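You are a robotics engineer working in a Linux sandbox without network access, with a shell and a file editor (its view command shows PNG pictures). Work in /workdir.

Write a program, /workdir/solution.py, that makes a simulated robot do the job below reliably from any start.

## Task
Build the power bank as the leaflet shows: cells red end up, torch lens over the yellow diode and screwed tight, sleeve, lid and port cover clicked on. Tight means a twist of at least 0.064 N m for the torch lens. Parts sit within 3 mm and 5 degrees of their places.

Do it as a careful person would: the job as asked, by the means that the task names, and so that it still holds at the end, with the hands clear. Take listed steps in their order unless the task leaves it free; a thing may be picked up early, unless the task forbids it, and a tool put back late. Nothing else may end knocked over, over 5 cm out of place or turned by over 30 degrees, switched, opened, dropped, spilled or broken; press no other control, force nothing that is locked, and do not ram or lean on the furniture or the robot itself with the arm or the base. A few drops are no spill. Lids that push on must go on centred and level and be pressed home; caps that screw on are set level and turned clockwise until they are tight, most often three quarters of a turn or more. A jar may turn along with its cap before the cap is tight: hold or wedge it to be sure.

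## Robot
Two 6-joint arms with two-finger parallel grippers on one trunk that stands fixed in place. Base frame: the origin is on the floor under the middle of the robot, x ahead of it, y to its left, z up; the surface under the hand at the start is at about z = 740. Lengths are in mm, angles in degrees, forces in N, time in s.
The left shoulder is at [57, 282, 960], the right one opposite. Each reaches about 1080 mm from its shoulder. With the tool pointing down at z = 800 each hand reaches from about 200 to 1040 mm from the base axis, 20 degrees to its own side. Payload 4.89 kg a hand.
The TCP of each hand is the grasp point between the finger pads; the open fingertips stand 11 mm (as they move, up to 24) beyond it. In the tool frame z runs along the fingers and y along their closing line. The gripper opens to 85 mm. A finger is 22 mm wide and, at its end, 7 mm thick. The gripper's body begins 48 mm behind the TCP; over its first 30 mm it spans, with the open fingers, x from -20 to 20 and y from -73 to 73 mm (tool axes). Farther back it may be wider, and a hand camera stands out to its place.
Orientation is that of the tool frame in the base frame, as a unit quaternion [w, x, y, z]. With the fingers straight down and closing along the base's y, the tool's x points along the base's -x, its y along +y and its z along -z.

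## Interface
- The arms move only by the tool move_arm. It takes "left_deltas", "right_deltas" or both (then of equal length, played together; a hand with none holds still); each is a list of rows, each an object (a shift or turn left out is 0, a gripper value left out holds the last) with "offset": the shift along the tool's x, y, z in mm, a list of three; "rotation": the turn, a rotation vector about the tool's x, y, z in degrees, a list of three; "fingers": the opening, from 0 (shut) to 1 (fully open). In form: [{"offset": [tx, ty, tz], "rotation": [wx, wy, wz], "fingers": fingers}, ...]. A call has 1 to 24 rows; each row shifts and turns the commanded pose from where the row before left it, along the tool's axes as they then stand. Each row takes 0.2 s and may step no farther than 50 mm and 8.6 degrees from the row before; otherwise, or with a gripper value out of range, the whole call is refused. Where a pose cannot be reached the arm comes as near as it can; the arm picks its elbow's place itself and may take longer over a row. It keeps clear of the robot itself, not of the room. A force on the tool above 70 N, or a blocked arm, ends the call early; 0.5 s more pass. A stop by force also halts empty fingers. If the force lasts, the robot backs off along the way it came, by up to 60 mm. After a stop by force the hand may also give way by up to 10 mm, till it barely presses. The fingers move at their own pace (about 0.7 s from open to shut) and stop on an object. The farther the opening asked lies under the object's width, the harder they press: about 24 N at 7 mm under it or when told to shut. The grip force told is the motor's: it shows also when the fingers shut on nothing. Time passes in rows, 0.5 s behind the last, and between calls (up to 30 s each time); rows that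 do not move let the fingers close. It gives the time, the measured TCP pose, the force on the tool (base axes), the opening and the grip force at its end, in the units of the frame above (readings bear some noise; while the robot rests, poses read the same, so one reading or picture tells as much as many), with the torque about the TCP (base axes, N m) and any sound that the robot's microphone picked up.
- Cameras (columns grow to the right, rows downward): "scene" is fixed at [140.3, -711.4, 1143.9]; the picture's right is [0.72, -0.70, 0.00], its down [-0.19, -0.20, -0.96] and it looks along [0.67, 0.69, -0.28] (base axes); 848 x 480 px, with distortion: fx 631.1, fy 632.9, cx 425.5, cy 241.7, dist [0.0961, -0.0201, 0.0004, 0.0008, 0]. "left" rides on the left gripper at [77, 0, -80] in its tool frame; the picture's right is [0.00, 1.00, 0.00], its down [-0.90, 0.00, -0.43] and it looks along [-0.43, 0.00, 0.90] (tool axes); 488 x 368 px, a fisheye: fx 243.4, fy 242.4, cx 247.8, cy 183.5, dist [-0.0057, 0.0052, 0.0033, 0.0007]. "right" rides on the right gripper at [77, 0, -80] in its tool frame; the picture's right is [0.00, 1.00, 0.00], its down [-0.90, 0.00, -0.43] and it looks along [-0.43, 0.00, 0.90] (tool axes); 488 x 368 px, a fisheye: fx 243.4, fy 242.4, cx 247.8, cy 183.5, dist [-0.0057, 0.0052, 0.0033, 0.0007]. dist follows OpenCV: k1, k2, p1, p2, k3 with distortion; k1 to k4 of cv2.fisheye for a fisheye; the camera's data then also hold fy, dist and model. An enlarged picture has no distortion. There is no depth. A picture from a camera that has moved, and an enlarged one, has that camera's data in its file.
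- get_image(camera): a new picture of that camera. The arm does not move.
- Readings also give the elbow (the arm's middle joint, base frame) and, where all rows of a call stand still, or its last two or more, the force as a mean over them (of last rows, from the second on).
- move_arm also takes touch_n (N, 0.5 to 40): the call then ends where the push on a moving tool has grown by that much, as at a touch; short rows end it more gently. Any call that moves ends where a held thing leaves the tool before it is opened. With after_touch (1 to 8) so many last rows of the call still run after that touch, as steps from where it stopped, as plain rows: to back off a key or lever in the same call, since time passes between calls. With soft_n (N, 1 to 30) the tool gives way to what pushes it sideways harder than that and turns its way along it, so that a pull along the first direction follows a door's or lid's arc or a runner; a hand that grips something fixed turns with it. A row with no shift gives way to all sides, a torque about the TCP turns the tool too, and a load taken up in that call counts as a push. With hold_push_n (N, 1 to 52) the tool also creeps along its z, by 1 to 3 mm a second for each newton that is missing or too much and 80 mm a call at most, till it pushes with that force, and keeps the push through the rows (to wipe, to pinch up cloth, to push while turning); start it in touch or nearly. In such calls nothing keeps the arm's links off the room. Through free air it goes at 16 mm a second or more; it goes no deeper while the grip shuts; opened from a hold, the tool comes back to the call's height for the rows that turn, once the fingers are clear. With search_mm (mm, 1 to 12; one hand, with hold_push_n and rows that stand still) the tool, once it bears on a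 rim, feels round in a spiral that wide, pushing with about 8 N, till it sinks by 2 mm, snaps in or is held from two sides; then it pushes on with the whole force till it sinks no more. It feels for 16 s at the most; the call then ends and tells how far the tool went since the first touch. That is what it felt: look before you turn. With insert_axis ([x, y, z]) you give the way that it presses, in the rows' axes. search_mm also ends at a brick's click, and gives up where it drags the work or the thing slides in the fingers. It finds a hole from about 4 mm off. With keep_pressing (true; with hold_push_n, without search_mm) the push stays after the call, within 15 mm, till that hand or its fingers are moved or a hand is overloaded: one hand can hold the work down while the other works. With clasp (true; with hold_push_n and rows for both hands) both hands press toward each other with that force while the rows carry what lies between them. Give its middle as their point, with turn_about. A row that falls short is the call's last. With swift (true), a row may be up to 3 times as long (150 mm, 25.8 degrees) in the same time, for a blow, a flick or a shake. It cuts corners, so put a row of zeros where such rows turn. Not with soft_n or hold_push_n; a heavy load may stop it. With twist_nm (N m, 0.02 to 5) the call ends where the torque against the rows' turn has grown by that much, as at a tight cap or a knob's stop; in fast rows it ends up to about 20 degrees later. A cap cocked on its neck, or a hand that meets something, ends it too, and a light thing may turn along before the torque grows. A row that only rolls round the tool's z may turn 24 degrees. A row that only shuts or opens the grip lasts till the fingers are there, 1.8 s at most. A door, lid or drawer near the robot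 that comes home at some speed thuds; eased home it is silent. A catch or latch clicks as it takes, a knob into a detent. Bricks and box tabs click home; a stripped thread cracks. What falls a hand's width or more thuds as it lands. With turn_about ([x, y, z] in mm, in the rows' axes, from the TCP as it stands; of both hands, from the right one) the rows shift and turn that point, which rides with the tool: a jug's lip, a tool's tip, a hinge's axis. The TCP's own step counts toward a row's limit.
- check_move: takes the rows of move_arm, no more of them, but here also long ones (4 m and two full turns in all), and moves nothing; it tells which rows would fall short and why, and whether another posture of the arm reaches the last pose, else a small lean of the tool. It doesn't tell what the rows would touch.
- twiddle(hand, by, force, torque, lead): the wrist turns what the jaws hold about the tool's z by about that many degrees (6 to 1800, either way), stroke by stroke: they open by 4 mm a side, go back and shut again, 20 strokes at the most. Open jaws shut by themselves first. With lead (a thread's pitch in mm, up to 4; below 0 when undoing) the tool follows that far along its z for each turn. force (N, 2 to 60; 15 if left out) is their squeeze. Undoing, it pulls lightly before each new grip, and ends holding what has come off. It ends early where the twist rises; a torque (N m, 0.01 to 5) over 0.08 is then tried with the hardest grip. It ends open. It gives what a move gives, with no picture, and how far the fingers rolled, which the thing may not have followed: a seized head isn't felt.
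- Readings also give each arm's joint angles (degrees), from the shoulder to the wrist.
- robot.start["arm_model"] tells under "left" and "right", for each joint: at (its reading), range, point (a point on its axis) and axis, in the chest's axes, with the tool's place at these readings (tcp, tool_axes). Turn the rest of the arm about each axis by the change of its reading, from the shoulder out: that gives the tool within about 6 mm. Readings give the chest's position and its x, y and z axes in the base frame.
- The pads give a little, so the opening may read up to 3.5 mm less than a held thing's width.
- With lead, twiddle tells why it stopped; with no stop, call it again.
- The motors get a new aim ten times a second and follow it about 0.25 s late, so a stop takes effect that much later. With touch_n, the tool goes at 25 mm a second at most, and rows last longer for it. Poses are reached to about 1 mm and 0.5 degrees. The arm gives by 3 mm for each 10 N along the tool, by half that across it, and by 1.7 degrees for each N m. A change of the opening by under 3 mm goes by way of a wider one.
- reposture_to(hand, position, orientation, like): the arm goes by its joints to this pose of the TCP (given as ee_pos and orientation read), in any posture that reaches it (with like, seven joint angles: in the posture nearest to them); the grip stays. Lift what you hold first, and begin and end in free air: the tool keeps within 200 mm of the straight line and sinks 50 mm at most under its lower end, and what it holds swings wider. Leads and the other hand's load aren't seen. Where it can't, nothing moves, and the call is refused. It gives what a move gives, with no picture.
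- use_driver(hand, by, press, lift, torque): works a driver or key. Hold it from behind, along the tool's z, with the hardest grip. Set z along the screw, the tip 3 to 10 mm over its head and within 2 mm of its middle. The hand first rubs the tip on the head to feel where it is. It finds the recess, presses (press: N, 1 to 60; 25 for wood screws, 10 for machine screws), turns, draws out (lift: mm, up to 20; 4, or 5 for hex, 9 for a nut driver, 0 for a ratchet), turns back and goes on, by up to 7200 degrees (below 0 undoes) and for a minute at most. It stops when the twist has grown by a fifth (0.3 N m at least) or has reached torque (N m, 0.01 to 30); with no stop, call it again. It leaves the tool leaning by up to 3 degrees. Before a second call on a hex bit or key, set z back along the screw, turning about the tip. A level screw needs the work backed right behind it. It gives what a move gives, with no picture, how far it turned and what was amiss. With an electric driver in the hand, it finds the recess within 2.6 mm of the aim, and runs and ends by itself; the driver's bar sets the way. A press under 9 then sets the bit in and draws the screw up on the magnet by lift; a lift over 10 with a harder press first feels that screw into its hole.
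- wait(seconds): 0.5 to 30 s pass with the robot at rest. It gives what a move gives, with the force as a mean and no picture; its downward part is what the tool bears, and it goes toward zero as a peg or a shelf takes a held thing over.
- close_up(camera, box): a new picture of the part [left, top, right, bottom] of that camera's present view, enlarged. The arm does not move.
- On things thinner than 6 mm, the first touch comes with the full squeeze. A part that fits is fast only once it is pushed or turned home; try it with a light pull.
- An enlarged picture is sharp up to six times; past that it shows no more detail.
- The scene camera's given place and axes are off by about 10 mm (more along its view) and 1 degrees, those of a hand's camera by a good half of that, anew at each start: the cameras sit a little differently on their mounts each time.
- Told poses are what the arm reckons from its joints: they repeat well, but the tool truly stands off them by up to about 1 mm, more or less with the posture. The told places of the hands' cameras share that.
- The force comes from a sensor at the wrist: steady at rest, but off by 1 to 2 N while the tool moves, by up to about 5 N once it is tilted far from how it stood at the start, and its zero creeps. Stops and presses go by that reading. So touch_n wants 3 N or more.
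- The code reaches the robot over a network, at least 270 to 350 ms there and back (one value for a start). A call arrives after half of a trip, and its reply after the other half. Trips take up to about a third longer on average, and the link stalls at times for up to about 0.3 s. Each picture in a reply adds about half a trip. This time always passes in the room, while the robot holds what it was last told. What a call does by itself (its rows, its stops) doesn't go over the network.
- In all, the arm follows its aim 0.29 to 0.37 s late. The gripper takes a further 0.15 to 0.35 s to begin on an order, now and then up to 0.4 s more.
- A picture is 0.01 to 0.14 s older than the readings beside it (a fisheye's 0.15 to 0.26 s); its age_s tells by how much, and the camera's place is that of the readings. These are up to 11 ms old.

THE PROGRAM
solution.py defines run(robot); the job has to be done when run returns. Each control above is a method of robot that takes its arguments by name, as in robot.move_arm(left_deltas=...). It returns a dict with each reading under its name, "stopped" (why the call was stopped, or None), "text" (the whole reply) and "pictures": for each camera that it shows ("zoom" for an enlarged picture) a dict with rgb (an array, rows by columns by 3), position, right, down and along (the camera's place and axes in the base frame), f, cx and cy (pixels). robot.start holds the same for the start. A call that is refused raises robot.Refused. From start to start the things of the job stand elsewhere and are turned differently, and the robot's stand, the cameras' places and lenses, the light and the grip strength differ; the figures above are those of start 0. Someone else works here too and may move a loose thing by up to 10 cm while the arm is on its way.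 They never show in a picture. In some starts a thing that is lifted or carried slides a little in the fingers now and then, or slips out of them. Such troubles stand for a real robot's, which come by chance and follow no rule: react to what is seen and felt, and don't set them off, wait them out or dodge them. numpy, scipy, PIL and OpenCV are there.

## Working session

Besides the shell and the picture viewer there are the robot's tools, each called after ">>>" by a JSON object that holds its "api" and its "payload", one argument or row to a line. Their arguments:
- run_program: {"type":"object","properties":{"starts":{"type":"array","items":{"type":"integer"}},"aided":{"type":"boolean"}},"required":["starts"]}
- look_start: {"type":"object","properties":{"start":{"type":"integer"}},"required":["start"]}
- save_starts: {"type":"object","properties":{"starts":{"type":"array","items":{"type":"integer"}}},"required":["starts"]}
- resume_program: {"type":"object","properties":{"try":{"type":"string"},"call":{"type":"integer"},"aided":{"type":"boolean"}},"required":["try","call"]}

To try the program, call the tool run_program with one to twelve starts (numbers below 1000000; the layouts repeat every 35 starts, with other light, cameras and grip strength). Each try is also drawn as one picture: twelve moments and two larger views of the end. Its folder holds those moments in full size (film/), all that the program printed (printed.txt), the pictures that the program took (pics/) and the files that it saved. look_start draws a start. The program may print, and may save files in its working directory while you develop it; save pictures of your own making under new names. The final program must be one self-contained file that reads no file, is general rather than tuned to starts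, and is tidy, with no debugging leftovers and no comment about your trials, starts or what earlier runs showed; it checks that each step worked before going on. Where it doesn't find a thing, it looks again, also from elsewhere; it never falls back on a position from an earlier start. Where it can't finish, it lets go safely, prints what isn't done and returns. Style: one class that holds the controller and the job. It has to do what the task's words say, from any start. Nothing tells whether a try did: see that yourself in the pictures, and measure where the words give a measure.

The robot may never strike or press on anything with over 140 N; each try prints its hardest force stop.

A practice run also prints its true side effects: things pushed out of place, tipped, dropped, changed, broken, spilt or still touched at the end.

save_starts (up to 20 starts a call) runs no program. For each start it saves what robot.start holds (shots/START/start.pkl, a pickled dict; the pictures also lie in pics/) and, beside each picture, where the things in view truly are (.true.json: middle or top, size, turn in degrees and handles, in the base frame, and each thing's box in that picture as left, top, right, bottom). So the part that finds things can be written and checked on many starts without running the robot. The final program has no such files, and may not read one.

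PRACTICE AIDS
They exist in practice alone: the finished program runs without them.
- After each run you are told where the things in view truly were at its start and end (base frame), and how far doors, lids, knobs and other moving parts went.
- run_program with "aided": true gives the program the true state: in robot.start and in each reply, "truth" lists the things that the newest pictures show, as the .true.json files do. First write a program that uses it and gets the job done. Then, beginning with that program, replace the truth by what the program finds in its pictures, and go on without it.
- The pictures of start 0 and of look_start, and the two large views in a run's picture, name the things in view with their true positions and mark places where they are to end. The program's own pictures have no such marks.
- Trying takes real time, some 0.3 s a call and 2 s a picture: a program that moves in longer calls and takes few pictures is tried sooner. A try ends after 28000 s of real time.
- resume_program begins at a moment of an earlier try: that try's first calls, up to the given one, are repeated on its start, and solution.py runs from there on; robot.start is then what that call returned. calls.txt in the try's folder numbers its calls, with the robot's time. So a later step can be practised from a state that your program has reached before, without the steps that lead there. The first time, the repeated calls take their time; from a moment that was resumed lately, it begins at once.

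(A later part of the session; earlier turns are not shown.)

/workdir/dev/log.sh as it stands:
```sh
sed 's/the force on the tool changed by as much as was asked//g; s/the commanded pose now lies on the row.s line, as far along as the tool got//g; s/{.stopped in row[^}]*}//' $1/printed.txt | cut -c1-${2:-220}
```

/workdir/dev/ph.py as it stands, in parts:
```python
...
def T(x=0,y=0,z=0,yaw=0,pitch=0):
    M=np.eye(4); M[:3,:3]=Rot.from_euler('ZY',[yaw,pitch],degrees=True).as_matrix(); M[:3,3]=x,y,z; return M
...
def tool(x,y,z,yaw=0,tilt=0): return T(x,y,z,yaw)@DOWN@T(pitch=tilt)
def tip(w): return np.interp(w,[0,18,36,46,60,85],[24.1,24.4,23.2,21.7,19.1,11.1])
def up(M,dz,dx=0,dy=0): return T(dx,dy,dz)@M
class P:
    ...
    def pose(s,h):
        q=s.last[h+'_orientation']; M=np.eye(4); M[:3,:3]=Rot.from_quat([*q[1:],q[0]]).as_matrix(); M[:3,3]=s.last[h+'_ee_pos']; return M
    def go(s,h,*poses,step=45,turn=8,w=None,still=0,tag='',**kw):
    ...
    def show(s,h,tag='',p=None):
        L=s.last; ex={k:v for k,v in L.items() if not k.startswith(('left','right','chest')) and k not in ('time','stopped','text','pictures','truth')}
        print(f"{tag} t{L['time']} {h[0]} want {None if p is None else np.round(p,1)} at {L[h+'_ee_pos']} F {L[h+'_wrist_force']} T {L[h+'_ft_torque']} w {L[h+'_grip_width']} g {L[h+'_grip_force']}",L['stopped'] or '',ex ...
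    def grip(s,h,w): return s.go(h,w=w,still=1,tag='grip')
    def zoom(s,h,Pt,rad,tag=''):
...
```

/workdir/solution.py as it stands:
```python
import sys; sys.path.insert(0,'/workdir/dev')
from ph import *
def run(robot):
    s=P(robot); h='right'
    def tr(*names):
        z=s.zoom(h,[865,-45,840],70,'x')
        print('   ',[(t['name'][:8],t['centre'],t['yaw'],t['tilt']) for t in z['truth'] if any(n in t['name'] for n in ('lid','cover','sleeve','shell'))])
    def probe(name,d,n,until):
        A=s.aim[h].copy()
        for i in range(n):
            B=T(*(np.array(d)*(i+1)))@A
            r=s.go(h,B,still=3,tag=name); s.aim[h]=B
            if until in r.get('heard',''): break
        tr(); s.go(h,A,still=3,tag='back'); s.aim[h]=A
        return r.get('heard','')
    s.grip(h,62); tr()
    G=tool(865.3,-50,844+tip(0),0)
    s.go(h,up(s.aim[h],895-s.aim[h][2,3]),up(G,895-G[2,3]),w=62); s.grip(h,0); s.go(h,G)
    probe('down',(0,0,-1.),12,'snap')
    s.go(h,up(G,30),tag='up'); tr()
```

```bash
cd /workdir; sh dev/log.sh runs/017_start0 420 | sed 's/ w 51.5 g [0-9.]*//; s/ t[0-9.]* r//'
```

```text
grip want None at [865.4, -49.2, 856.0] F [-0.3, 0.3, -0.5] T [-0.03, -0.03, -0.03] w 61.4 g 0.0  
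    [('case sle', [865.0, -45.0, 795.0], -90.0, 0), ('top lid', [865.0, -45.0, 837.0], -90.0, 0), ('port cov', [865.0, -19.0, 847.0], -90.0, 0), ('bottom s', [866.0, -45.0, 753.0], -90.0, 0)]
 want [865.3 -50.  895. ] at [865.4, -50.2, 894.6] F [-0.9, -0.5, -0.2] T [0.1, -0.12, -0.03] w 61.4 g 0.1  
grip want None at [865.4, -50.2, 894.7] F [-0.4, 0.1, -0.2] T [0.01, -0.06, -0.04] w 0.0 g 19.2  
 want [865.3 -50.  868.1] at [865.2, -50.3, 868.1] F [0.1, 0.2, 0.0] T [0.0, 0.01, -0.01] w 0.0 g 18.4  
down want [865.3 -50.1 867.1] at [865.2, -50.3, 866.9] F [-0.2, 0.1, -0.7] T [-0.01, -0.02, -0.01] w 0.0 g 19.4  
down want [865.3 -50.1 866.1] at [865.2, -50.1, 865.7] F [-0.2, 0.1, -0.5] T [0.0, -0.03, -0.02] w 0.0 g 19.8  
down want [865.3 -50.1 865.1] at [865.2, -50.1, 865.2] F [-0.8, -0.3, 1.6] T [0.06, -0.11, -0.03] w 0.0 g 13.5  
down want [865.3 -50.1 864.1] at [865.1, -50.0, 865.2] F [-0.7, -0.4, 2.8] T [0.06, -0.1, -0.03] w 0.0 g 14.2  
down want [865.3 -50.1 863.1] at [865.2, -49.9, 865.3] F [-1.2, -0.5, 4.5] T [0.06, -0.13, -0.04] w 0.0 g 14.1  
down want [865.3 -50.1 862.1] at [865.3, -49.9, 865.3] F [-1.4, -0.6, 6.0] T [0.07, -0.15, -0.03] w 0.0 g 13.9  
down want [865.3 -50.1 861.1] at [865.3, -49.9, 865.3] F [-1.4, -0.6, 8.1] T [0.06, -0.11, -0.03] w 0.0 g 14.2  
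down want [865.3 -50.1 860.1] at [865.4, -49.8, 865.3] F [-1.9, -0.6, 9.4] T [0.03, -0.11, -0.03] w 0.0 g 14.0  
down want [865.3 -50.1 859.1] at [865.4, -49.8, 865.2] F [-2.2, -0.8, 10.9] T [0.05, -0.1, -0.03] w 0.0 g 13.7  
down want [865.3 -50.1 858.1] at [865.2, -49.9, 865.2] F [-0.7, 0.2, 12.0] T [0.11, -0.09, -0.03] w 0.0 g 13.6  
down want [865.3 -50.1 857.1] at [865.4, -49.9, 865.2] F [-1.7, -1.0, 14.0] T [0.08, -0.04, -0.04] w 0.0 g 14.1  
down want [865.3 -50.1 856.1] at [865.5, -49.8, 865.1] F [-2.0, -0.5, 15.7] T [-0.04, 0.05, -0.04] w 0.0 g 14.4  
    [('case sle', [865.0, -44.0, 795.0], -90.0, 0), ('top lid', [865.0, -44.0, 837.0], -90.0, 0), ('port cov', [865.0, -18.0, 847.0], -90.0, 0), ('bottom s', [866.0, -45.0, 753.0], -90.0, 0)]
back want [865.3 -50.1 868.1] at [865.3, -49.8, 868.1] F [-0.1, -0.4, -0.6] T [0.04, 0.0, -0.05] w 0.0 g 19.4  
up want [865.3 -50.  898.1] at [865.2, -50.1, 897.7] F [-1.3, 0.0, -1.0] T [-0.02, -0.18, -0.06] w 0.0 g 19.2  
    [('case sle', [865.0, -44.0, 795.0], -90.0, 0), ('top lid', [865.0, -45.0, 837.0], -90.0, 0), ('port cov', [865.0, -19.0, 847.0], -90.0, 0), ('bottom s', [866.0, -45.0, 753.0], -90.0, 0)]
```

```bash
cd /workdir; tail -1 runs/017_start0/calls.txt; python - <<'E'
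s=open('solution.py').read()
a=s.index("    s.grip(h,62); tr()")
s=s[:a]+'''    G=tool(865.3,-47,835+tip(52),90)
    s.go(h,up(G,895-G[2,3]),w=62,still=3); s.go(h,G); s.grip(h,0); s.go(h,still=3,tag='base')
    def steps(name,d,n,fmax=14):
        for i in range(n):
            B=T(*d)@s.aim[h]
            r=s.go(h,B,still=3,tag=name); s.aim[h]=B
            if r['right_wrist_force'][2]>fmax: break
        tr()
    steps('up',(0,0,1),7); steps('down',(0,0,-.7),22)
    s.go(h,up(s.aim[h],s.pose(h)[2,3]-s.aim[h][2,3]),still=3); steps('up',(0,0,1),5)
'''
open('solution.py','w').write(s)
E
```

```text
312 566.3 s close_up
```

>>> {"api": "resume_program", "payload": {
  "try": "017_start0",
  "call": 311,
  "aided": true
}}

```text
start 0: the program ran to its end; ended at 642 s after 42 calls; force stops 0; side effects: pb lid is still touched; picture: runs/018_start0/film.png
truly, at the start (base frame, mm): minus plate middle [760.0, -200.0, 757.0], turned -90.0 degrees; deep cell holder middle [755.0, -356.0, 763.0], turned -87.0 degrees; battery cell middle [745.0, 255.0, 780.0], turned -90.0 degrees; battery cell middle [745.0, 213.0, 780.0], turned -43.0 degrees; battery cell middle [745.0, 171.0, 780.0], turned 4.0 degrees; battery cell middle [745.0, 129.0, 780.0], turned 51.0 degrees; battery cell middle [745.0, 87.0, 780.0], turned 98.0 degrees; battery cell middle [805.0, 255.0, 780.0], turned 145.0 degrees; battery cell middle [805.0, 213.0, 780.0], turned -168.0 degrees; battery cell middle [805.0, 171.0, 780.0], turned -121.0 degrees; battery cell middle [805.0, 129.0, 780.0], turned -74.0 degrees; battery cell middle [805.0, 87.0, 780.0], turned -27.0 degrees; shallow cell holder middle [634.0, -77.0, 750.0], turned 63.0 degrees; plus plate middle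 [842.0, -340.0, 757.0], turned -90.0 degrees; circuit board middle [925.0, -200.0, 760.0], turned -90.0 degrees; case sleeve middle [915.0, 240.0, 785.0], turned -90.0 degrees
truly, at the end (base frame, mm): deep cell holder middle [865.0, -44.0, 769.0], turned -90.0 degrees; case sleeve middle [866.0, -44.0, 799.0], turned -90.0 degrees; top lid middle [865.0, -44.0, 841.0], turned -90.0 degrees; torch lens middle [925.0, -300.0, 755.0], turned -90.0 degrees; port cover middle [866.0, -18.0, 851.0], turned -90.0 degrees; bottom shell middle [866.0, -44.0, 753.0], turned -90.0 degrees; beige job board middle [845.0, -45.0, 772.0], turned -90.0 degrees; power bank leaflet middle [1111.0, -14.0, 873.0], turned -88.0 degrees
0.12, -0.04, -0.03] w 51.5 g 23.9  
down t611.3 r want [865.3 -47.3 854.6] at [865.2, -47.1, 856.2] F [-0.8, 0.6, 1.5] T [-0.09, -0.07, -0.03] w 51.5 g 23.9  
down t613.2 r want [865.3 -47.3 853.9] at [865.2, -47.1, 856.1] F [-0.4, 0.5, 3.6] T [-0.08, -0.03, -0.03] w 51.5 g 23.9  
down t615.1 r want [865.3 -47.3 853.2] at [865.2, -47.0, 856.1] F [-1.0, 0.5, 5.1] T [-0.09, -0.07, -0.02] w 51.5 g 23.9  
down t617.0 r want [865.3 -47.3 852.5] at [865.2, -47.0, 856.1] F [-0.9, 0.3, 5.2] T [-0.07, -0.05, -0.03] w 51.5 g 23.5  
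down t618.8 r want [865.3 -47.3 851.8] at [865.2, -47.0, 856.1] F [-0.7, 0.3, 7.0] T [-0.08, 0.0, -0.03] w 51.5 g 23.5  
down t620.7 r want [865.3 -47.3 851.1] at [865.2, -47.0, 856.1] F [-1.3, 0.1, 8.7] T [-0.08, -0.04, -0.03] w 51.5 g 24.2  
down t622.6 r want [865.3 -47.3 850.4] at [865.3, -46.9, 856.0] F [-1.4, -0.8, 10.4] T [0.02, 0.0, -0.02] w 51.5 g 24.1  
down t624.4 r want [865.3 -47.3 849.7] at [865.3, -46.9, 856.0] F [-1.2, -0.8, 10.4] T [0.03, 0.01, -0.03] w 51.5 g 23.5  
down t626.3 r want [865.3 -47.3 849. ] at [865.4, -46.9, 856.0] F [-1.4, -0.8, 12.0] T [0.01, 0.04, -0.02] w 51.5 g 23.9  
down t628.1 r want [865.3 -47.3 848.3] at [865.5, -46.9, 856.0] F [-1.8, -1.1, 13.9] T [0.03, 0.04, -0.02] w 51.5 g 24.0  
down t630.0 r want [865.3 -47.3 847.6] at [865.6, -46.9, 856.0] F [-1.9, -0.6, 14.2] T [-0.01, 0.03, -0.03] w 51.5 g 23.9  
    [('case sle', [865.0, -44.0, 795.0], -90.0, 0), ('top lid', [865.0, -44.0, 837.0], -90.0, 0), ('port cov', [865.0, -18.0, 847.0], -90.0, 0), ('bottom s', [866.0, -44.0, 753.0], -90.0, 0)]
 t632.4 r want [865.3 -47.3 856. ] at [865.6, -46.9, 856.2] F [-0.5, 0.5, -0.2] T [-0.06, -0.1, -0.03] w 51.5 g 23.8  
up t634.2 r want [865.4 -47.2 857.1] at [865.7, -47.0, 857.5] F [-0.2, 0.0, -0.2] T [-0.02, -0.06, -0.03] w 51.5 g 23.6  
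up t636.1 r want [865.4 -47.2 858.1] at [865.8, -47.0, 858.1] F [-0.8, 0.3, -1.6] T [-0.07, -0.11, -0.02] w 51.5 g 23.4  
up t637.9 r want [865.4 -47.2 859.1] at [865.7, -47.1, 858.7] F [-0.7, 0.1, -1.9] T [-0.01, -0.09, -0.03] w 51.5 g 23.6  
up t639.8 r want [865.4 -47.2 860.1] at [865.6, -46.8, 859.4] F [-0.7, 0.1, -1.5] T [-0.02, -0.08, -0.03] w 51.5 g 23.8  
up t641.7 r want [865.4 -47.2 861.1] at [865.8, -46.9, 860.5] F [-0.7, -1.0, -1.8] T [0.13, -0.08, -0.03] w 51.5 g 24.2  
    [('case sle', [866.0, -44.0, 799.0], -90.0, 0), ('top lid', [865.0, -44.0, 841.0], -90.0, 0), ('port cov', [866.0, -18.0, 851.0], -90.0, 0), ('bottom s', [866.0, -44.0, 753.0], -90.0, 0)]
```

```bash
cd /workdir; sh dev/log.sh runs/018_start0 420 | sed 's/ w 51.5 g [0-9.]*//; s/ t[0-9.]* r//'
```

```text
 want [865.3 -47.  895. ] at [865.7, -47.0, 895.6] F [-0.5, 0.3, -0.1] T [-0.04, -0.06, -0.04] w 62.1 g 0.1  
 want [865.3 -47.  855.6] at [865.3, -47.6, 856.6] F [-0.1, 0.7, -0.7] T [-0.08, -0.01, -0.02] w 62.1 g 0.0  
grip want None at [865.3, -47.5, 856.1] F [-0.7, -0.3, -0.2] T [0.05, -0.11, -0.03]  
base want None at [865.3, -47.5, 856.1] F [-0.5, -0.4, 0.1] T [0.06, -0.07, -0.03]  
up want [865.3 -47.3 857. ] at [865.4, -47.5, 857.1] F [-0.1, 0.1, -0.5] T [-0.05, -0.09, -0.03]  
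up want [865.3 -47.3 858. ] at [865.3, -47.5, 857.9] F [-1.0, 0.2, -1.5] T [-0.06, -0.18, -0.04]  
up want [865.3 -47.3 859. ] at [865.6, -47.6, 858.7] F [-1.0, -0.1, -1.9] T [0.0, -0.15, -0.04]  
up want [865.3 -47.3 860. ] at [865.5, -47.3, 859.3] F [-0.9, -0.4, -2.0] T [0.04, -0.11, -0.04]  
up want [865.3 -47.3 861. ] at [865.5, -47.6, 861.1] F [-0.3, 0.0, -1.6] T [-0.01, -0.05, -0.02]  
up want [865.3 -47.3 862. ] at [865.7, -47.3, 862.0] F [-0.6, -0.3, -1.9] T [0.03, -0.1, -0.03]  
up want [865.3 -47.3 863. ] at [865.6, -47.5, 862.5] F [-0.3, 0.3, -2.3] T [-0.05, -0.03, -0.03]  
    [('case sle', [865.0, -44.0, 801.0], -90.0, 0), ('top lid', [865.0, -45.0, 843.0], -90.0, 0), ('port cov', [865.0, -19.0, 853.0], -90.0, 0), ('bottom s', [866.0, -45.0, 753.0], -90.0, 0)]
down want [865.3 -47.3 862.3] at [865.6, -47.5, 862.5] F [-0.4, 0.4, -2.7] T [-0.08, -0.05, -0.04]  
down want [865.3 -47.3 861.6] at [865.5, -47.4, 860.9] F [-1.4, 0.8, -1.4] T [-0.11, -0.18, -0.03]  
down want [865.3 -47.3 860.9] at [865.5, -47.4, 860.9] F [-0.9, 0.7, -1.4] T [-0.11, -0.13, -0.03]  
down want [865.3 -47.3 860.2] at [865.7, -47.4, 859.6] F [-1.7, 1.1, -1.1] T [-0.15, -0.23, -0.04]  
down want [865.3 -47.3 859.5] at [865.7, -47.4, 859.6] F [-1.9, 1.1, -1.3] T [-0.18, -0.26, -0.03]  
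down want [865.3 -47.3 858.8] at [865.7, -47.3, 858.4] F [-0.8, 0.4, -1.4] T [-0.08, -0.1, -0.03]  
down want [865.3 -47.3 858.1] at [865.7, -47.2, 858.0] F [-0.9, 0.3, -1.8] T [-0.04, -0.1, -0.04]  
down want [865.3 -47.3 857.4] at [865.6, -47.2, 857.3] F [-1.3, 0.0, -0.6] T [-0.04, -0.2, -0.04]  
down want [865.3 -47.3 856.7] at [865.5, -47.2, 857.0] F [-1.0, 0.1, 1.3] T [-0.04, -0.17, -0.05]  
down want [865.3 -47.3 856. ] at [865.5, -47.2, 857.0] F [-0.8, 0.5, 2.1] T [-0.1, -0.15, -0.05]  
down want [865.3 -47.3 855.3] at [865.2, -47.1, 856.2] F [-0.6, 0.6, 1.9] T [-0.12, -0.04, -0.03]  
down want [865.3 -47.3 854.6] at [865.2, -47.1, 856.2] F [-0.8, 0.6, 1.5] T [-0.09, -0.07, -0.03]  
down want [865.3 -47.3 853.9] at [865.2, -47.1, 856.1] F [-0.4, 0.5, 3.6] T [-0.08, -0.03, -0.03]  
down want [865.3 -47.3 853.2] at [865.2, -47.0, 856.1] F [-1.0, 0.5, 5.1] T [-0.09, -0.07, -0.02]  
down want [865.3 -47.3 852.5] at [865.2, -47.0, 856.1] F [-0.9, 0.3, 5.2] T [-0.07, -0.05, -0.03]  
down want [865.3 -47.3 851.8] at [865.2, -47.0, 856.1] F [-0.7, 0.3, 7.0] T [-0.08, 0.0, -0.03]  
down want [865.3 -47.3 851.1] at [865.2, -47.0, 856.1] F [-1.3, 0.1, 8.7] T [-0.08, -0.04, -0.03]  
down want [865.3 -47.3 850.4] at [865.3, -46.9, 856.0] F [-1.4, -0.8, 10.4] T [0.02, 0.0, -0.02]  
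down want [865.3 -47.3 849.7] at [865.3, -46.9, 856.0] F [-1.2, -0.8, 10.4] T [0.03, 0.01, -0.03]  
down want [865.3 -47.3 849. ] at [865.4, -46.9, 856.0] F [-1.4, -0.8, 12.0] T [0.01, 0.04, -0.02]  
down want [865.3 -47.3 848.3] at [865.5, -46.9, 856.0] F [-1.8, -1.1, 13.9] T [0.03, 0.04, -0.02]  
down want [865.3 -47.3 847.6] at [865.6, -46.9, 856.0] F [-1.9, -0.6, 14.2] T [-0.01, 0.03, -0.03]  
    [('case sle', [865.0, -44.0, 795.0], -90.0, 0), ('top lid', [865.0, -44.0, 837.0], -90.0, 0), ('port cov', [865.0, -18.0, 847.0], -90.0, 0), ('bottom s', [866.0, -44.0, 753.0], -90.0, 0)]
 want [865.3 -47.3 856. ] at [865.6, -46.9, 856.2] F [-0.5, 0.5, -0.2] T [-0.06, -0.1, -0.03]  
up want [865.4 -47.2 857.1] at [865.7, -47.0, 857.5] F [-0.2, 0.0, -0.2] T [-0.02, -0.06, -0.03]  
up want [865.4 -47.2 858.1] at [865.8, -47.0, 858.1] F [-0.8, 0.3, -1.6] T [-0.07, -0.11, -0.02]  
up want [865.4 -47.2 859.1] at [865.7, -47.1, 858.7] F [-0.7, 0.1, -1.9] T [-0.01, -0.09, -0.03]  
up want [865.4 -47.2 860.1] at [865.6, -46.8, 859.4] F [-0.7, 0.1, -1.5] T [-0.02, -0.08, -0.03]  
up want [865.4 -47.2 861.1] at [865.8, -46.9, 860.5] F [-0.7, -1.0, -1.8] T [0.13, -0.08, -0.03]  
    [('case sle', [866.0, -44.0, 799.0], -90.0, 0), ('top lid', [865.0, -44.0, 841.0], -90.0, 0), ('port cov', [866.0, -18.0, 851.0], -90.0, 0), ('bottom s', [866.0, -44.0, 753.0], -90.0, 0)]
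```

```bash
cd /workdir; tail -1 runs/018_start0/calls.txt; python - <<'E'
s=open('solution.py').read()
a=s.index("    G=tool(865.3,-47")
s=s[:a]+'''    def trial(name,lift,depth,ztip=835,dx=0):
        G=tool(865.5+dx,-45,ztip+tip(52),90)
        s.go(h,up(G,lift),step=10); s.go(h,up(G,-5),step=3,touch_n=3,tag=name+' touch')
        A=s.aim[h].copy()
        for d in depth: s.go(h,up(A,-d),step=3,still=2,tag='  press')
        s.go(h,A,step=5); s.aim[h]=A; s.go(h,up(A,4),still=3,tag='  pull'); tr()
        return s.last['right_wrist_force'][2]<-4.5
    if trial('hard',5,(6,10,14,18)): return
    if trial('lift20',20,(4,8)): return
    s.go(h,up(s.aim[h],-4)); s.grip(h,62); s.go(h,tool(865.5,-45,818+tip(52),90)); s.grip(h,0)
    if trial('sleeve grip',3,(4,8,12),818): return
    if trial('sleeve grip lift',40,(4,8,12),818): return
'''
open('solution.py','w').write(s)
E
```

```text
353 642.1 s close_up
```

>>> {"api": "resume_program", "payload": {
  "try": "018_start0",
  "call": 352,
  "aided": true
}}

```text
start 0: the program ran to its end; ended at 688 s after 28 calls; force stops 0; side effects: pb sleeve is still touched; pb lid is still touched; picture: runs/019_start0/film.png
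truly, at the start (base frame, mm): minus plate middle [760.0, -200.0, 757.0], turned -90.0 degrees; deep cell holder middle [755.0, -356.0, 763.0], turned -87.0 degrees; battery cell middle [745.0, 255.0, 780.0], turned -90.0 degrees; battery cell middle [745.0, 213.0, 780.0], turned -43.0 degrees; battery cell middle [745.0, 171.0, 780.0], turned 4.0 degrees; battery cell middle [745.0, 129.0, 780.0], turned 51.0 degrees; battery cell middle [745.0, 87.0, 780.0], turned 98.0 degrees; battery cell middle [805.0, 255.0, 780.0], turned 145.0 degrees; battery cell middle [805.0, 213.0, 780.0], turned -168.0 degrees; battery cell middle [805.0, 171.0, 780.0], turned -121.0 degrees; battery cell middle [805.0, 129.0, 780.0], turned -74.0 degrees; battery cell middle [805.0, 87.0, 780.0], turned -27.0 degrees; shallow cell holder middle [634.0, -77.0, 750.0], turned 63.0 degrees; plus plate middle [842.0, -340.0, 757.0], turned -90.0 degrees; circuit board middle [925.0, -200.0, 760.0], turned -90.0 degrees; case sleeve middle [915.0, 240.0, 785.0], turned -90.0 degrees
truly, at the end (base frame, mm): case sleeve middle [865.0, -44.0, 798.0], turned -90.0 degrees; top lid middle [865.0, -44.0, 840.0], turned -90.0 degrees; torch lens middle [925.0, -300.0, 755.0], turned -90.0 degrees; port cover middle [865.0, -18.0, 850.0], turned -90.0 degrees; bottom shell middle [865.0, -44.0, 756.0], turned -90.0 degrees; beige job board middle [845.0, -45.0, 772.0], turned -90.0 degrees; power bank leaflet middle [1111.0, -14.0, 873.0], turned -88.0 degrees
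4.2] F [-1.8, -2.6, 4.8] T [0.02, -0.17, -0.06] w 51.5 g 23.4  
  press t664.7 r want [865.5 -45.  847.7] at [865.2, -45.7, 854.0] F [-1.6, -3.2, 9.0] T [-0.1, -0.08, -0.07] w 51.5 g 23.7  
 t666.1 r want [865.5 -45.  855.7] at [865.5, -45.5, 855.6] F [1.0, -1.3, -0.5] T [-0.16, -0.16, -0.04] w 51.5 g 24.0  
  pull t668.0 r want [865.5 -45.  859.7] at [865.4, -45.2, 859.2] F [0.4, -0.9, -1.6] T [-0.09, -0.05, -0.1] w 51.5 g 23.8  
    [('case sle', [865.0, -43.0, 800.0], -90.0, 1), ('top lid', [865.0, -43.0, 842.0], -90.0, 1), ('port cov', [865.0, -17.0, 852.0], -90.0, 1), ('bottom s', [865.0, -44.0, 753.0], -90.0, 0)]
 t669.9 r want [865.5 -45.1 855.6] at [865.2, -45.6, 855.6] F [0.7, -2.5, 0.0] T [0.01, -0.19, -0.03] w 51.5 g 23.8  
grip t671.6 r want None at [865.0, -45.1, 855.0] F [-0.7, 0.2, -0.8] T [-0.02, -0.09, -0.04] w 61.4 g 0.0  
 t672.9 r want [865.5 -45.  838.6] at [865.0, -45.2, 838.3] F [-1.0, 0.0, -0.6] T [0.01, -0.12, -0.03] w 61.4 g 0.1  
grip t675.2 r want None at [865.0, -45.2, 838.6] F [-0.8, -0.5, -0.9] T [0.04, -0.09, -0.03] w 51.5 g 23.5  
 t676.5 r want [865.5 -45.  841.6] at [865.5, -44.4, 840.8] F [-1.5, -0.5, -1.6] T [0.07, -0.2, -0.04] w 51.5 g 23.8  
sleeve grip touch t678.2 r want [865.5 -45.  833.6] at [865.6, -45.5, 837.5] F [-1.7, -1.9, -0.9] T [-0.02, -0.14, -0.03] w 51.5 g 23.4 stopped in row 3 (right hand): the force on the tool changed by as much as was asked; the commanded pose now lies on the row's line, as far along as the tool got {'heard': 'snap', 'stopped in row 3 (right hand)': "the force on the tool changed by as much as was asked; the commanded pose now lies on the row's line, as far along as the tool got"}
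  press t680.0 r want [865.5 -44.9 833.5] at [865.5, -45.5, 837.5] F [-1.9, -1.2, 4.7] T [-0.07, -0.01, -0.03] w 51.5 g 23.6  
  press t681.8 r want [865.5 -44.9 829.5] at [865.6, -45.5, 837.5] F [-3.2, -1.7, 11.1] T [-0.09, 0.07, -0.04] w 51.5 g 23.9  
  press t683.7 r want [865.5 -44.9 825.5] at [865.6, -45.5, 837.4] F [-4.2, -2.4, 17.5] T [-0.08, 0.14, -0.04] w 51.5 g 23.6  
 t685.3 r want [865.5 -44.9 837.5] at [865.6, -45.5, 837.5] F [-1.6, -0.8, -2.8] T [0.01, -0.21, -0.02] w 51.5 g 23.4  
  pull t687.1 r want [865.5 -44.9 841.5] at [865.6, -45.3, 839.9] F [-0.8, -0.2, -7.3] T [0.01, -0.1, -0.03] w 51.5 g 23.6  
    [('case sle', [865.0, -44.0, 798.0], -90.0, 0), ('top lid', [865.0, -44.0, 840.0], -90.0, 0), ('port cov', [865.0, -18.0, 850.0], -90.0, 0), ('bottom s', [865.0, -44.0, 756.0], -90.0, 0)]
```

```bash
cd /workdir; sh dev/log.sh runs/019_start0 420 | sed 's/ w 51.5 g [0-9.]*//; s/ t[0-9.]* r//'; grep -c heard runs/019_start0/printed.txt
```

```text
 want [865.5 -45.  860.6] at [865.3, -45.5, 860.9] F [-0.2, -1.9, -1.6] T [-0.23, -0.14, -0.11]  
hard touch want [865.5 -45.  850.6] at [865.2, -45.7, 856.8] F [-0.4, -0.3, -1.0] T [-0.06, -0.06, -0.06] stopped in row 4 (right hand): ;  
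  press want [865.5 -45.1 850.8] at [865.5, -46.2, 856.2] F [-2.0, -4.3, 7.6] T [-0.09, -0.02, -0.01]  
  press want [865.5 -45.1 846.8] at [865.2, -46.2, 856.1] F [-1.1, -2.1, 14.2] T [-0.13, 0.04, -0.03]  
  press want [865.5 -45.1 842.8] at [865.5, -46.2, 855.8] F [-2.0, -3.0, 20.5] T [-0.14, 0.07, -0.05]  
  press want [865.5 -45.1 838.8] at [865.7, -45.8, 854.0] F [-3.4, -3.5, 24.5] T [-0.08, 0.08, -0.03]  
 want [865.5 -45.1 856.8] at [865.8, -45.5, 856.7] F [0.7, -1.6, -1.3] T [-0.2, -0.25, -0.03]  
  pull want [865.5 -45.1 860.8] at [865.2, -45.0, 860.3] F [0.3, -2.0, -1.8] T [-0.1, -0.22, -0.12]  
    [('case sle', [865.0, -43.0, 801.0], -90.0, 1), ('top lid', [865.0, -42.0, 843.0], -90.0, 1), ('port cov', [865.0, -16.0, 853.0], -90.0, 1), ('bottom s', [866.0, -44.0, 753.0], -90.0, 0)]
 want [865.5 -45.  875.6] at [865.7, -45.0, 875.9] F [-0.7, -0.6, -2.0] T [-0.03, -0.17, -0.07]  
lift20 touch want [865.5 -45.  850.6] at [865.6, -45.8, 855.7] F [-0.1, -1.1, -0.5] T [-0.12, -0.23, -0.03] stopped in row 9 (right hand): ;  
  press want [865.5 -45.  851.7] at [865.3, -45.8, 854.2] F [-1.8, -2.6, 4.8] T [0.02, -0.17, -0.06]  
  press want [865.5 -45.  847.7] at [865.2, -45.7, 854.0] F [-1.6, -3.2, 9.0] T [-0.1, -0.08, -0.07]  
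 want [865.5 -45.  855.7] at [865.5, -45.5, 855.6] F [1.0, -1.3, -0.5] T [-0.16, -0.16, -0.04]  
  pull want [865.5 -45.  859.7] at [865.4, -45.2, 859.2] F [0.4, -0.9, -1.6] T [-0.09, -0.05, -0.1]  
    [('case sle', [865.0, -43.0, 800.0], -90.0, 1), ('top lid', [865.0, -43.0, 842.0], -90.0, 1), ('port cov', [865.0, -17.0, 852.0], -90.0, 1), ('bottom s', [865.0, -44.0, 753.0], -90.0, 0)]
 want [865.5 -45.1 855.6] at [865.2, -45.6, 855.6] F [0.7, -2.5, 0.0] T [0.01, -0.19, -0.03]  
grip want None at [865.0, -45.1, 855.0] F [-0.7, 0.2, -0.8] T [-0.02, -0.09, -0.04] w 61.4 g 0.0  
 want [865.5 -45.  838.6] at [865.0, -45.2, 838.3] F [-1.0, 0.0, -0.6] T [0.01, -0.12, -0.03] w 61.4 g 0.1  
grip want None at [865.0, -45.2, 838.6] F [-0.8, -0.5, -0.9] T [0.04, -0.09, -0.03]  
 want [865.5 -45.  841.6] at [865.5, -44.4, 840.8] F [-1.5, -0.5, -1.6] T [0.07, -0.2, -0.04]  
sleeve grip touch want [865.5 -45.  833.6] at [865.6, -45.5, 837.5] F [-1.7, -1.9, -0.9] T [-0.02, -0.14, -0.03] stopped in row 3 (right hand): ;  {'heard': 'snap', 'stopped in row 3 (right hand)': "; "}
  press want [865.5 -44.9 833.5] at [865.5, -45.5, 837.5] F [-1.9, -1.2, 4.7] T [-0.07, -0.01, -0.03]  
  press want [865.5 -44.9 829.5] at [865.6, -45.5, 837.5] F [-3.2, -1.7, 11.1] T [-0.09, 0.07, -0.04]  
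  press want [865.5 -44.9 825.5] at [865.6, -45.5, 837.4] F [-4.2, -2.4, 17.5] T [-0.08, 0.14, -0.04]  
 want [865.5 -44.9 837.5] at [865.6, -45.5, 837.5] F [-1.6, -0.8, -2.8] T [0.01, -0.21, -0.02]  
  pull want [865.5 -44.9 841.5] at [865.6, -45.3, 839.9] F [-0.8, -0.2, -7.3] T [0.01, -0.1, -0.03]  
    [('case sle', [865.0, -44.0, 798.0], -90.0, 0), ('top lid', [865.0, -44.0, 840.0], -90.0, 0), ('port cov', [865.0, -18.0, 850.0], -90.0, 0), ('bottom s', [865.0, -44.0, 756.0], -90.0, 0)]
1
```

```bash
cd /workdir; cat > solution.py <<'E'
import sys; sys.path.insert(0,'/workdir/dev')
from ph import *
def run(robot):
    s=P(robot); h='right'
    def tr(*names):
        z=s.zoom(h,[865,-83,850],50,'x')
        print('   ',[(t['name'][:8],t['centre'],t['yaw'],t['tilt']) for t in z['truth'] if any(n in t['name'] for n in ('lid','lens','sleeve','shell'))])
    def tw(**k):
        s.last=robot.twiddle(hand=h,**k); s.show(h,str(k)); s.aim[h]=s.pose(h); print(s.last['right_orientation']); tr()
    s.grip(h,26)
    G=tool(925,-300,751+tip(25),0)
    s.go(h,up(s.aim[h],40),up(G,125),up(G,70),w=43); s.go(h,G); s.grip(h,0); s.go(h,up(G,125))
    Q=tool(865.4,-83,844.5+tip(25),0)
    s.go(h,up(Q,30),up(Q,10)); s.go(h,up(Q,-5),step=1,touch_n=3,tag='touch'); tr()
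    for i in range(3): 
        tw(by=500,torque=0.08,lead=1,force=8)
        if s.last['stopped']: break
E
```

```text
(no output)
```

>>> {"api": "resume_program", "payload": {
  "try": "012_start0",
  "call": 246,
  "aided": true
}}

```text
start 0: the program ran to its end; ended at 564 s after 14 calls; force stops 0; side effects: none; picture: runs/020_start0/film.png
truly, at the start (base frame, mm): minus plate middle [760.0, -200.0, 757.0], turned -90.0 degrees; deep cell holder middle [755.0, -356.0, 763.0], turned -87.0 degrees; battery cell middle [745.0, 255.0, 780.0], turned -90.0 degrees; battery cell middle [745.0, 213.0, 780.0], turned -43.0 degrees; battery cell middle [745.0, 171.0, 780.0], turned 4.0 degrees; battery cell middle [745.0, 129.0, 780.0], turned 51.0 degrees; battery cell middle [745.0, 87.0, 780.0], turned 98.0 degrees; battery cell middle [805.0, 255.0, 780.0], turned 145.0 degrees; battery cell middle [805.0, 213.0, 780.0], turned -168.0 degrees; battery cell middle [805.0, 171.0, 780.0], turned -121.0 degrees; battery cell middle [805.0, 129.0, 780.0], turned -74.0 degrees; battery cell middle [805.0, 87.0, 780.0], turned -27.0 degrees; shallow cell holder middle [634.0, -77.0, 750.0], turned 63.0 degrees; plus plate middle [842.0, -340.0, 757.0], turned -90.0 degrees; circuit board middle [925.0, -200.0, 760.0], turned -90.0 degrees; case sleeve middle [915.0, 240.0, 785.0], turned -90.0 degrees
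truly, at the end (base frame, mm): case sleeve middle [865.0, -45.0, 795.0], turned -90.0 degrees; top lid middle [865.0, -45.0, 837.0], turned -90.0 degrees; torch lens middle [865.0, -83.0, 848.0], turned -78.0 degrees; port cover middle [865.0, -19.0, 847.0], turned -90.0 degrees; bottom shell middle [865.0, -45.0, 753.0], turned -90.0 degrees; beige job board middle [845.0, -45.0, 772.0], turned -90.0 degrees; power bank leaflet middle [1111.0, -14.0, 873.0], turned -88.0 degrees
   844.9] at [923.4, -300.4, 846.1] F [-0.4, 0.2, -0.2] T [-0.02, -0.06, -0.02] w 43.2 g 0.0  
 t457.6 r want [ 925.  -300.   774.9] at [924.6, -299.6, 775.4] F [-0.3, 0.2, -0.6] T [-0.02, -0.05, -0.02] w 43.2 g 0.0  
grip t460.0 r want None at [924.4, -299.6, 775.1] F [0.1, 0.3, -0.1] T [-0.04, 0.0, -0.03] w 25.0 g 23.5  
 t461.7 r want [ 925.  -300.   899.9] at [923.9, -300.7, 900.5] F [-1.0, -0.1, -1.0] T [0.02, -0.13, -0.04] w 25.0 g 23.5  
 t464.1 r want [865.4 -83.  878.4] at [865.5, -82.4, 878.2] F [0.1, -0.3, -0.5] T [0.04, 0.02, -0.03] w 25.0 g 24.2  
touch t466.7 r want [865.4 -83.  863.4] at [865.1, -82.8, 871.5] F [-1.0, 0.0, -0.2] T [0.0, -0.07, -0.03] w 25.0 g 24.0 stopped in row 9 (right hand): the force on the tool changed by as much as was asked; the commanded pose now lies on the row's line, as far along as the tool got {'stopped in row 9 (right hand)': "the force on the tool changed by as much as was asked; the commanded pose now lies on the row's line, as far along as the tool got"}
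    [('case sle', [866.0, -45.0, 795.0], -90.0, 0), ('top lid', [866.0, -45.0, 837.0], -90.0, 0), ('torch le', [866.0, -83.0, 851.0], -89.0, 0), ('bottom s', [866.0, -45.0, 753.0], -90.0, 0)]
{'by': 500, 'torque': 0.08, 'lead': 1, 'force': 8} t499.2 r want None at [865.6, -83.0, 870.4] F [-0.4, 0.3, 0.7] T [-0.04, -0.07, -0.03] w 38.1 g 0.0  {'fingers rolled': 500.0, 'strokes': 4}
[-0.002, 0.938, 0.346, 0.004]
    [('case sle', [865.0, -45.0, 795.0], -90.0, 0), ('top lid', [865.0, -45.0, 837.0], -90.0, 0), ('torch le', [865.0, -83.0, 850.0], 131.0, 0), ('bottom s', [865.0, -45.0, 753.0], -90.0, 0)]
{'by': 500, 'torque': 0.08, 'lead': 1, 'force': 8} t539.5 r want None at [865.3, -83.1, 869.4] F [-0.5, 0.0, 0.5] T [0.01, -0.06, -0.03] w 38.1 g 0.0  {'fingers rolled': 500.0, 'strokes': 4}
[0.002, 0.761, 0.649, 0.005]
    [('case sle', [865.0, -45.0, 795.0], -90.0, 0), ('top lid', [865.0, -45.0, 837.0], -90.0, 0), ('torch le', [865.0, -83.0, 849.0], -8.0, 0), ('bottom s', [865.0, -45.0, 753.0], -90.0, 0)]
{'by': 500, 'torque': 0.08, 'lead': 1, 'force': 8} t563.6 r want None at [865.9, -82.9, 869.4] F [-0.3, 0.1, -0.7] T [-0.03, -0.03, -0.03] w 37.8 g 0.1 the twist at the wrist rose to the torque asked for {'fingers rolled': 60.0, 'strokes': 3}
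[0.006, -0.031, 0.999, 0.002]
    [('case sle', [865.0, -45.0, 795.0], -90.0, 0), ('top lid', [865.0, -45.0, 837.0], -90.0, 0), ('torch le', [865.0, -83.0, 848.0], -78.0, 0), ('bottom s', [865.0, -45.0, 753.0], -90.0, 0)]
```

```bash
cd /workdir; sh dev/log.sh runs/020_start0 320 | sed 's/ t[0-9.]* r//'; tail -12 runs/020_start0/calls.txt
```

```text
grip want None at [865.8, -18.7, 870.3] F [-0.4, -1.1, -0.1] T [0.16, -0.04, -0.03] w 25.9 g 0.1  
 want [ 925.  -300.   844.9] at [923.4, -300.4, 846.1] F [-0.4, 0.2, -0.2] T [-0.02, -0.06, -0.02] w 43.2 g 0.0  
 want [ 925.  -300.   774.9] at [924.6, -299.6, 775.4] F [-0.3, 0.2, -0.6] T [-0.02, -0.05, -0.02] w 43.2 g 0.0  
grip want None at [924.4, -299.6, 775.1] F [0.1, 0.3, -0.1] T [-0.04, 0.0, -0.03] w 25.0 g 23.5  
 want [ 925.  -300.   899.9] at [923.9, -300.7, 900.5] F [-1.0, -0.1, -1.0] T [0.02, -0.13, -0.04] w 25.0 g 23.5  
 want [865.4 -83.  878.4] at [865.5, -82.4, 878.2] F [0.1, -0.3, -0.5] T [0.04, 0.02, -0.03] w 25.0 g 24.2  
touch want [865.4 -83.  863.4] at [865.1, -82.8, 871.5] F [-1.0, 0.0, -0.2] T [0.0, -0.07, -0.03] w 25.0 g 24.0 stopped in row 9 (right hand): ;  
    [('case sle', [866.0, -45.0, 795.0], -90.0, 0), ('top lid', [866.0, -45.0, 837.0], -90.0, 0), ('torch le', [866.0, -83.0, 851.0], -89.0, 0), ('bottom s', [866.0, -45.0, 753.0], -90.0, 0)]
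{'by': 500, 'torque': 0.08, 'lead': 1, 'force': 8} want None at [865.6, -83.0, 870.4] F [-0.4, 0.3, 0.7] T [-0.04, -0.07, -0.03] w 38.1 g 0.0  {'fingers rolled': 500.0, 'strokes': 4}
[-0.002, 0.938, 0.346, 0.004]
    [('case sle', [865.0, -45.0, 795.0], -90.0, 0), ('top lid', [865.0, -45.0, 837.0], -90.0, 0), ('torch le', [865.0, -83.0, 850.0], 131.0, 0), ('bottom s', [865.0, -45.0, 753.0], -90.0, 0)]
{'by': 500, 'torque': 0.08, 'lead': 1, 'force': 8} want None at [865.3, -83.1, 869.4] F [-0.5, 0.0, 0.5] T [0.01, -0.06, -0.03] w 38.1 g 0.0  {'fingers rolled': 500.0, 'strokes': 4}
[0.002, 0.761, 0.649, 0.005]
    [('case sle', [865.0, -45.0, 795.0], -90.0, 0), ('top lid', [865.0, -45.0, 837.0], -90.0, 0), ('torch le', [865.0, -83.0, 849.0], -8.0, 0), ('bottom s', [865.0, -45.0, 753.0], -90.0, 0)]
{'by': 500, 'torque': 0.08, 'lead': 1, 'force': 8} want None at [865.9, -82.9, 869.4] F [-0.3, 0.1, -0.7] T [-0.03, -0.03, -0.03] w 37.8 g 0.1 the twist at the wrist rose to the torque asked for {'fingers rolled': 60.0, 'strokes': 3}
[0.006, -0.031, 0.999, 0.002]
    [('case sle', [865.0, -45.0, 795.0], -90.0, 0), ('top lid', [865.0, -45.0, 837.0], -90.0, 0), ('torch le', [865.0, -83.0, 848.0], -78.0, 0), ('bottom s', [865.0, -45.0, 753.0], -90.0, 0)]
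249 457.6 s move_arm
250 460.0 s move_arm
251 461.7 s move_arm
252 464.1 s move_arm
253 466.7 s move_arm
254 467.1 s close_up
255 499.2 s twiddle
256 499.5 s close_up
257 539.5 s twiddle
258 539.9 s close_up
259 563.6 s twiddle
260 563.9 s close_up
```

```bash
cd /workdir; cat > solution.py <<'E'
import sys; sys.path.insert(0,'/workdir/dev')
from ph import *
def run(robot):
    s=P(robot); h='right'
    def tr(*names):
        z=s.zoom(h,[865,-83,850],50,'x')
        print('   ',[(t['name'][:8],t['centre'],t['yaw'],t['tilt']) for t in z['truth'] if any(n in t['name'] for n in ('lid','lens','sleeve','shell'))])
    s.go(h,tool(865.3,-83,868.5,60),turn=20); s.grip(h,21.5); s.go(h,still=4,tag='base')
    for i in range(22):
        s.go(h,s.aim[h]@T(yaw=10 if i<4 else 4),still=4,tag=f'turn {i}'); 
        if i%3==0: tr()
        if abs(s.last['right_ft_torque'][2])>.3: break
    tr()
E
```

```text
(no output)
```

>>> {"api": "resume_program", "payload": {
  "try": "020_start0",
  "call": 257,
  "aided": true
}}

```text
start 0: the program ran to its end; ended at 597 s after 34 calls; force stops 0; side effects: pb lens is still touched; picture: runs/021_start0/film.png
truly, at the start (base frame, mm): minus plate middle [760.0, -200.0, 757.0], turned -90.0 degrees; deep cell holder middle [755.0, -356.0, 763.0], turned -87.0 degrees; battery cell middle [745.0, 255.0, 780.0], turned -90.0 degrees; battery cell middle [745.0, 213.0, 780.0], turned -43.0 degrees; battery cell middle [745.0, 171.0, 780.0], turned 4.0 degrees; battery cell middle [745.0, 129.0, 780.0], turned 51.0 degrees; battery cell middle [745.0, 87.0, 780.0], turned 98.0 degrees; battery cell middle [805.0, 255.0, 780.0], turned 145.0 degrees; battery cell middle [805.0, 213.0, 780.0], turned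 -168.0 degrees; battery cell middle [805.0, 171.0, 780.0], turned -121.0 degrees; battery cell middle [805.0, 129.0, 780.0], turned -74.0 degrees; battery cell middle [805.0, 87.0, 780.0], turned -27.0 degrees; shallow cell holder middle [634.0, -77.0, 750.0], turned 63.0 degrees; plus plate middle [842.0, -340.0, 757.0], turned -90.0 degrees; circuit board middle [925.0, -200.0, 760.0], turned -90.0 degrees; case sleeve middle [915.0, 240.0, 785.0], turned -90.0 degrees
truly, at the end (base frame, mm): case sleeve middle [865.0, -45.0, 795.0], turned -90.0 degrees; top lid middle [865.0, -45.0, 837.0], turned -91.0 degrees; torch lens middle [865.0, -83.0, 848.0], turned -83.0 degrees; port cover middle [865.0, -19.0, 847.0], turned -90.0 degrees; bottom shell middle [865.0, -45.0, 753.0], turned -91.0 degrees; beige job board middle [845.0, -45.0, 772.0], turned -90.0 degrees; power bank leaflet middle [1111.0, -14.0, 873.0], turned -88.0 degrees
, ('bottom s', [865.0, -45.0, 753.0], -90.0, 0)]
turn 10 t571.2 r want [865.2 -83.1 868.4] at [865.2, -83.1, 868.4] F [-0.9, 0.6, -0.5] T [-0.08, -0.1, 0.03] w 25.0 g 9.1  
turn 11 t573.2 r want [865.2 -83.1 868.4] at [865.2, -83.1, 868.4] F [-0.7, -0.1, -0.3] T [0.01, -0.09, 0.03] w 25.0 g 8.8  
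turn 12 t575.3 r want [865.2 -83.1 868.4] at [865.2, -83.1, 868.4] F [0.1, -0.1, -0.1] T [0.0, 0.02, 0.05] w 25.0 g 9.1  
    [('case sle', [865.0, -45.0, 795.0], -90.0, 0), ('top lid', [865.0, -45.0, 837.0], -91.0, 0), ('torch le', [865.0, -83.0, 848.0], -78.0, 0), ('bottom s', [865.0, -45.0, 753.0], -91.0, 0)]
turn 13 t578.0 r want [865.2 -83.1 868.4] at [865.2, -83.1, 868.4] F [-0.5, 0.3, -0.8] T [-0.04, -0.06, 0.03] w 25.0 g 8.8  
turn 14 t580.1 r want [865.2 -83.1 868.4] at [865.2, -83.1, 868.4] F [-1.0, 0.2, -1.1] T [-0.03, -0.15, 0.01] w 25.0 g 9.3  
turn 15 t582.2 r want [865.2 -83.1 868.4] at [865.2, -83.1, 868.4] F [-1.1, -0.1, -0.6] T [0.0, -0.15, -0.01] w 25.0 g 8.3  
    [('case sle', [865.0, -45.0, 795.0], -90.0, 0), ('top lid', [865.0, -45.0, 837.0], -90.0, 0), ('torch le', [865.0, -83.0, 848.0], -78.0, 0), ('bottom s', [865.0, -45.0, 753.0], -90.0, 0)]
turn 16 t584.8 r want [865.2 -83.1 868.4] at [865.2, -83.1, 868.3] F [-0.6, 0.3, -0.1] T [-0.04, -0.08, 0.0] w 25.0 g 8.0  
turn 17 t586.8 r want [865.2 -83.1 868.4] at [865.2, -83.1, 868.3] F [-1.5, -0.2, -0.9] T [0.01, -0.19, 0.06] w 25.0 g 8.7  
turn 18 t588.8 r want [865.2 -83.1 868.4] at [865.2, -83.1, 868.3] F [-0.5, 0.4, 0.0] T [-0.07, -0.06, 0.07] w 25.0 g 8.9  
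    [('case sle', [865.0, -45.0, 795.0], -90.0, 0), ('top lid', [865.0, -45.0, 837.0], -91.0, 0), ('torch le', [865.0, -83.0, 848.0], -81.0, 0), ('bottom s', [865.0, -45.0, 753.0], -91.0, 0)]
turn 19 t591.4 r want [865.2 -83.1 868.3] at [865.2, -83.2, 868.3] F [-1.1, 0.5, 0.1] T [-0.11, -0.14, 0.05] w 25.0 g 8.9  
turn 20 t593.4 r want [865.2 -83.1 868.3] at [865.2, -83.2, 868.3] F [-0.8, 0.1, -0.7] T [-0.03, -0.1, 0.04] w 25.0 g 9.0  
turn 21 t595.5 r want [865.2 -83.2 868.3] at [865.2, -83.2, 868.3] F [-1.0, 1.0, 0.1] T [-0.15, -0.13, 0.03] w 25.0 g 9.2  
    [('case sle', [865.0, -45.0, 795.0], -90.0, 0), ('top lid', [865.0, -45.0, 837.0], -91.0, 0), ('torch le', [865.0, -83.0, 848.0], -83.0, 0), ('bottom s', [865.0, -45.0, 753.0], -91.0, 0)]
    [('case sle', [865.0, -45.0, 795.0], -90.0, 0), ('top lid', [865.0, -45.0, 837.0], -91.0, 0), ('torch le', [865.0, -83.0, 848.0], -83.0, 0), ('bottom s', [865.0, -45.0, 753.0], -91.0, 0)]
```

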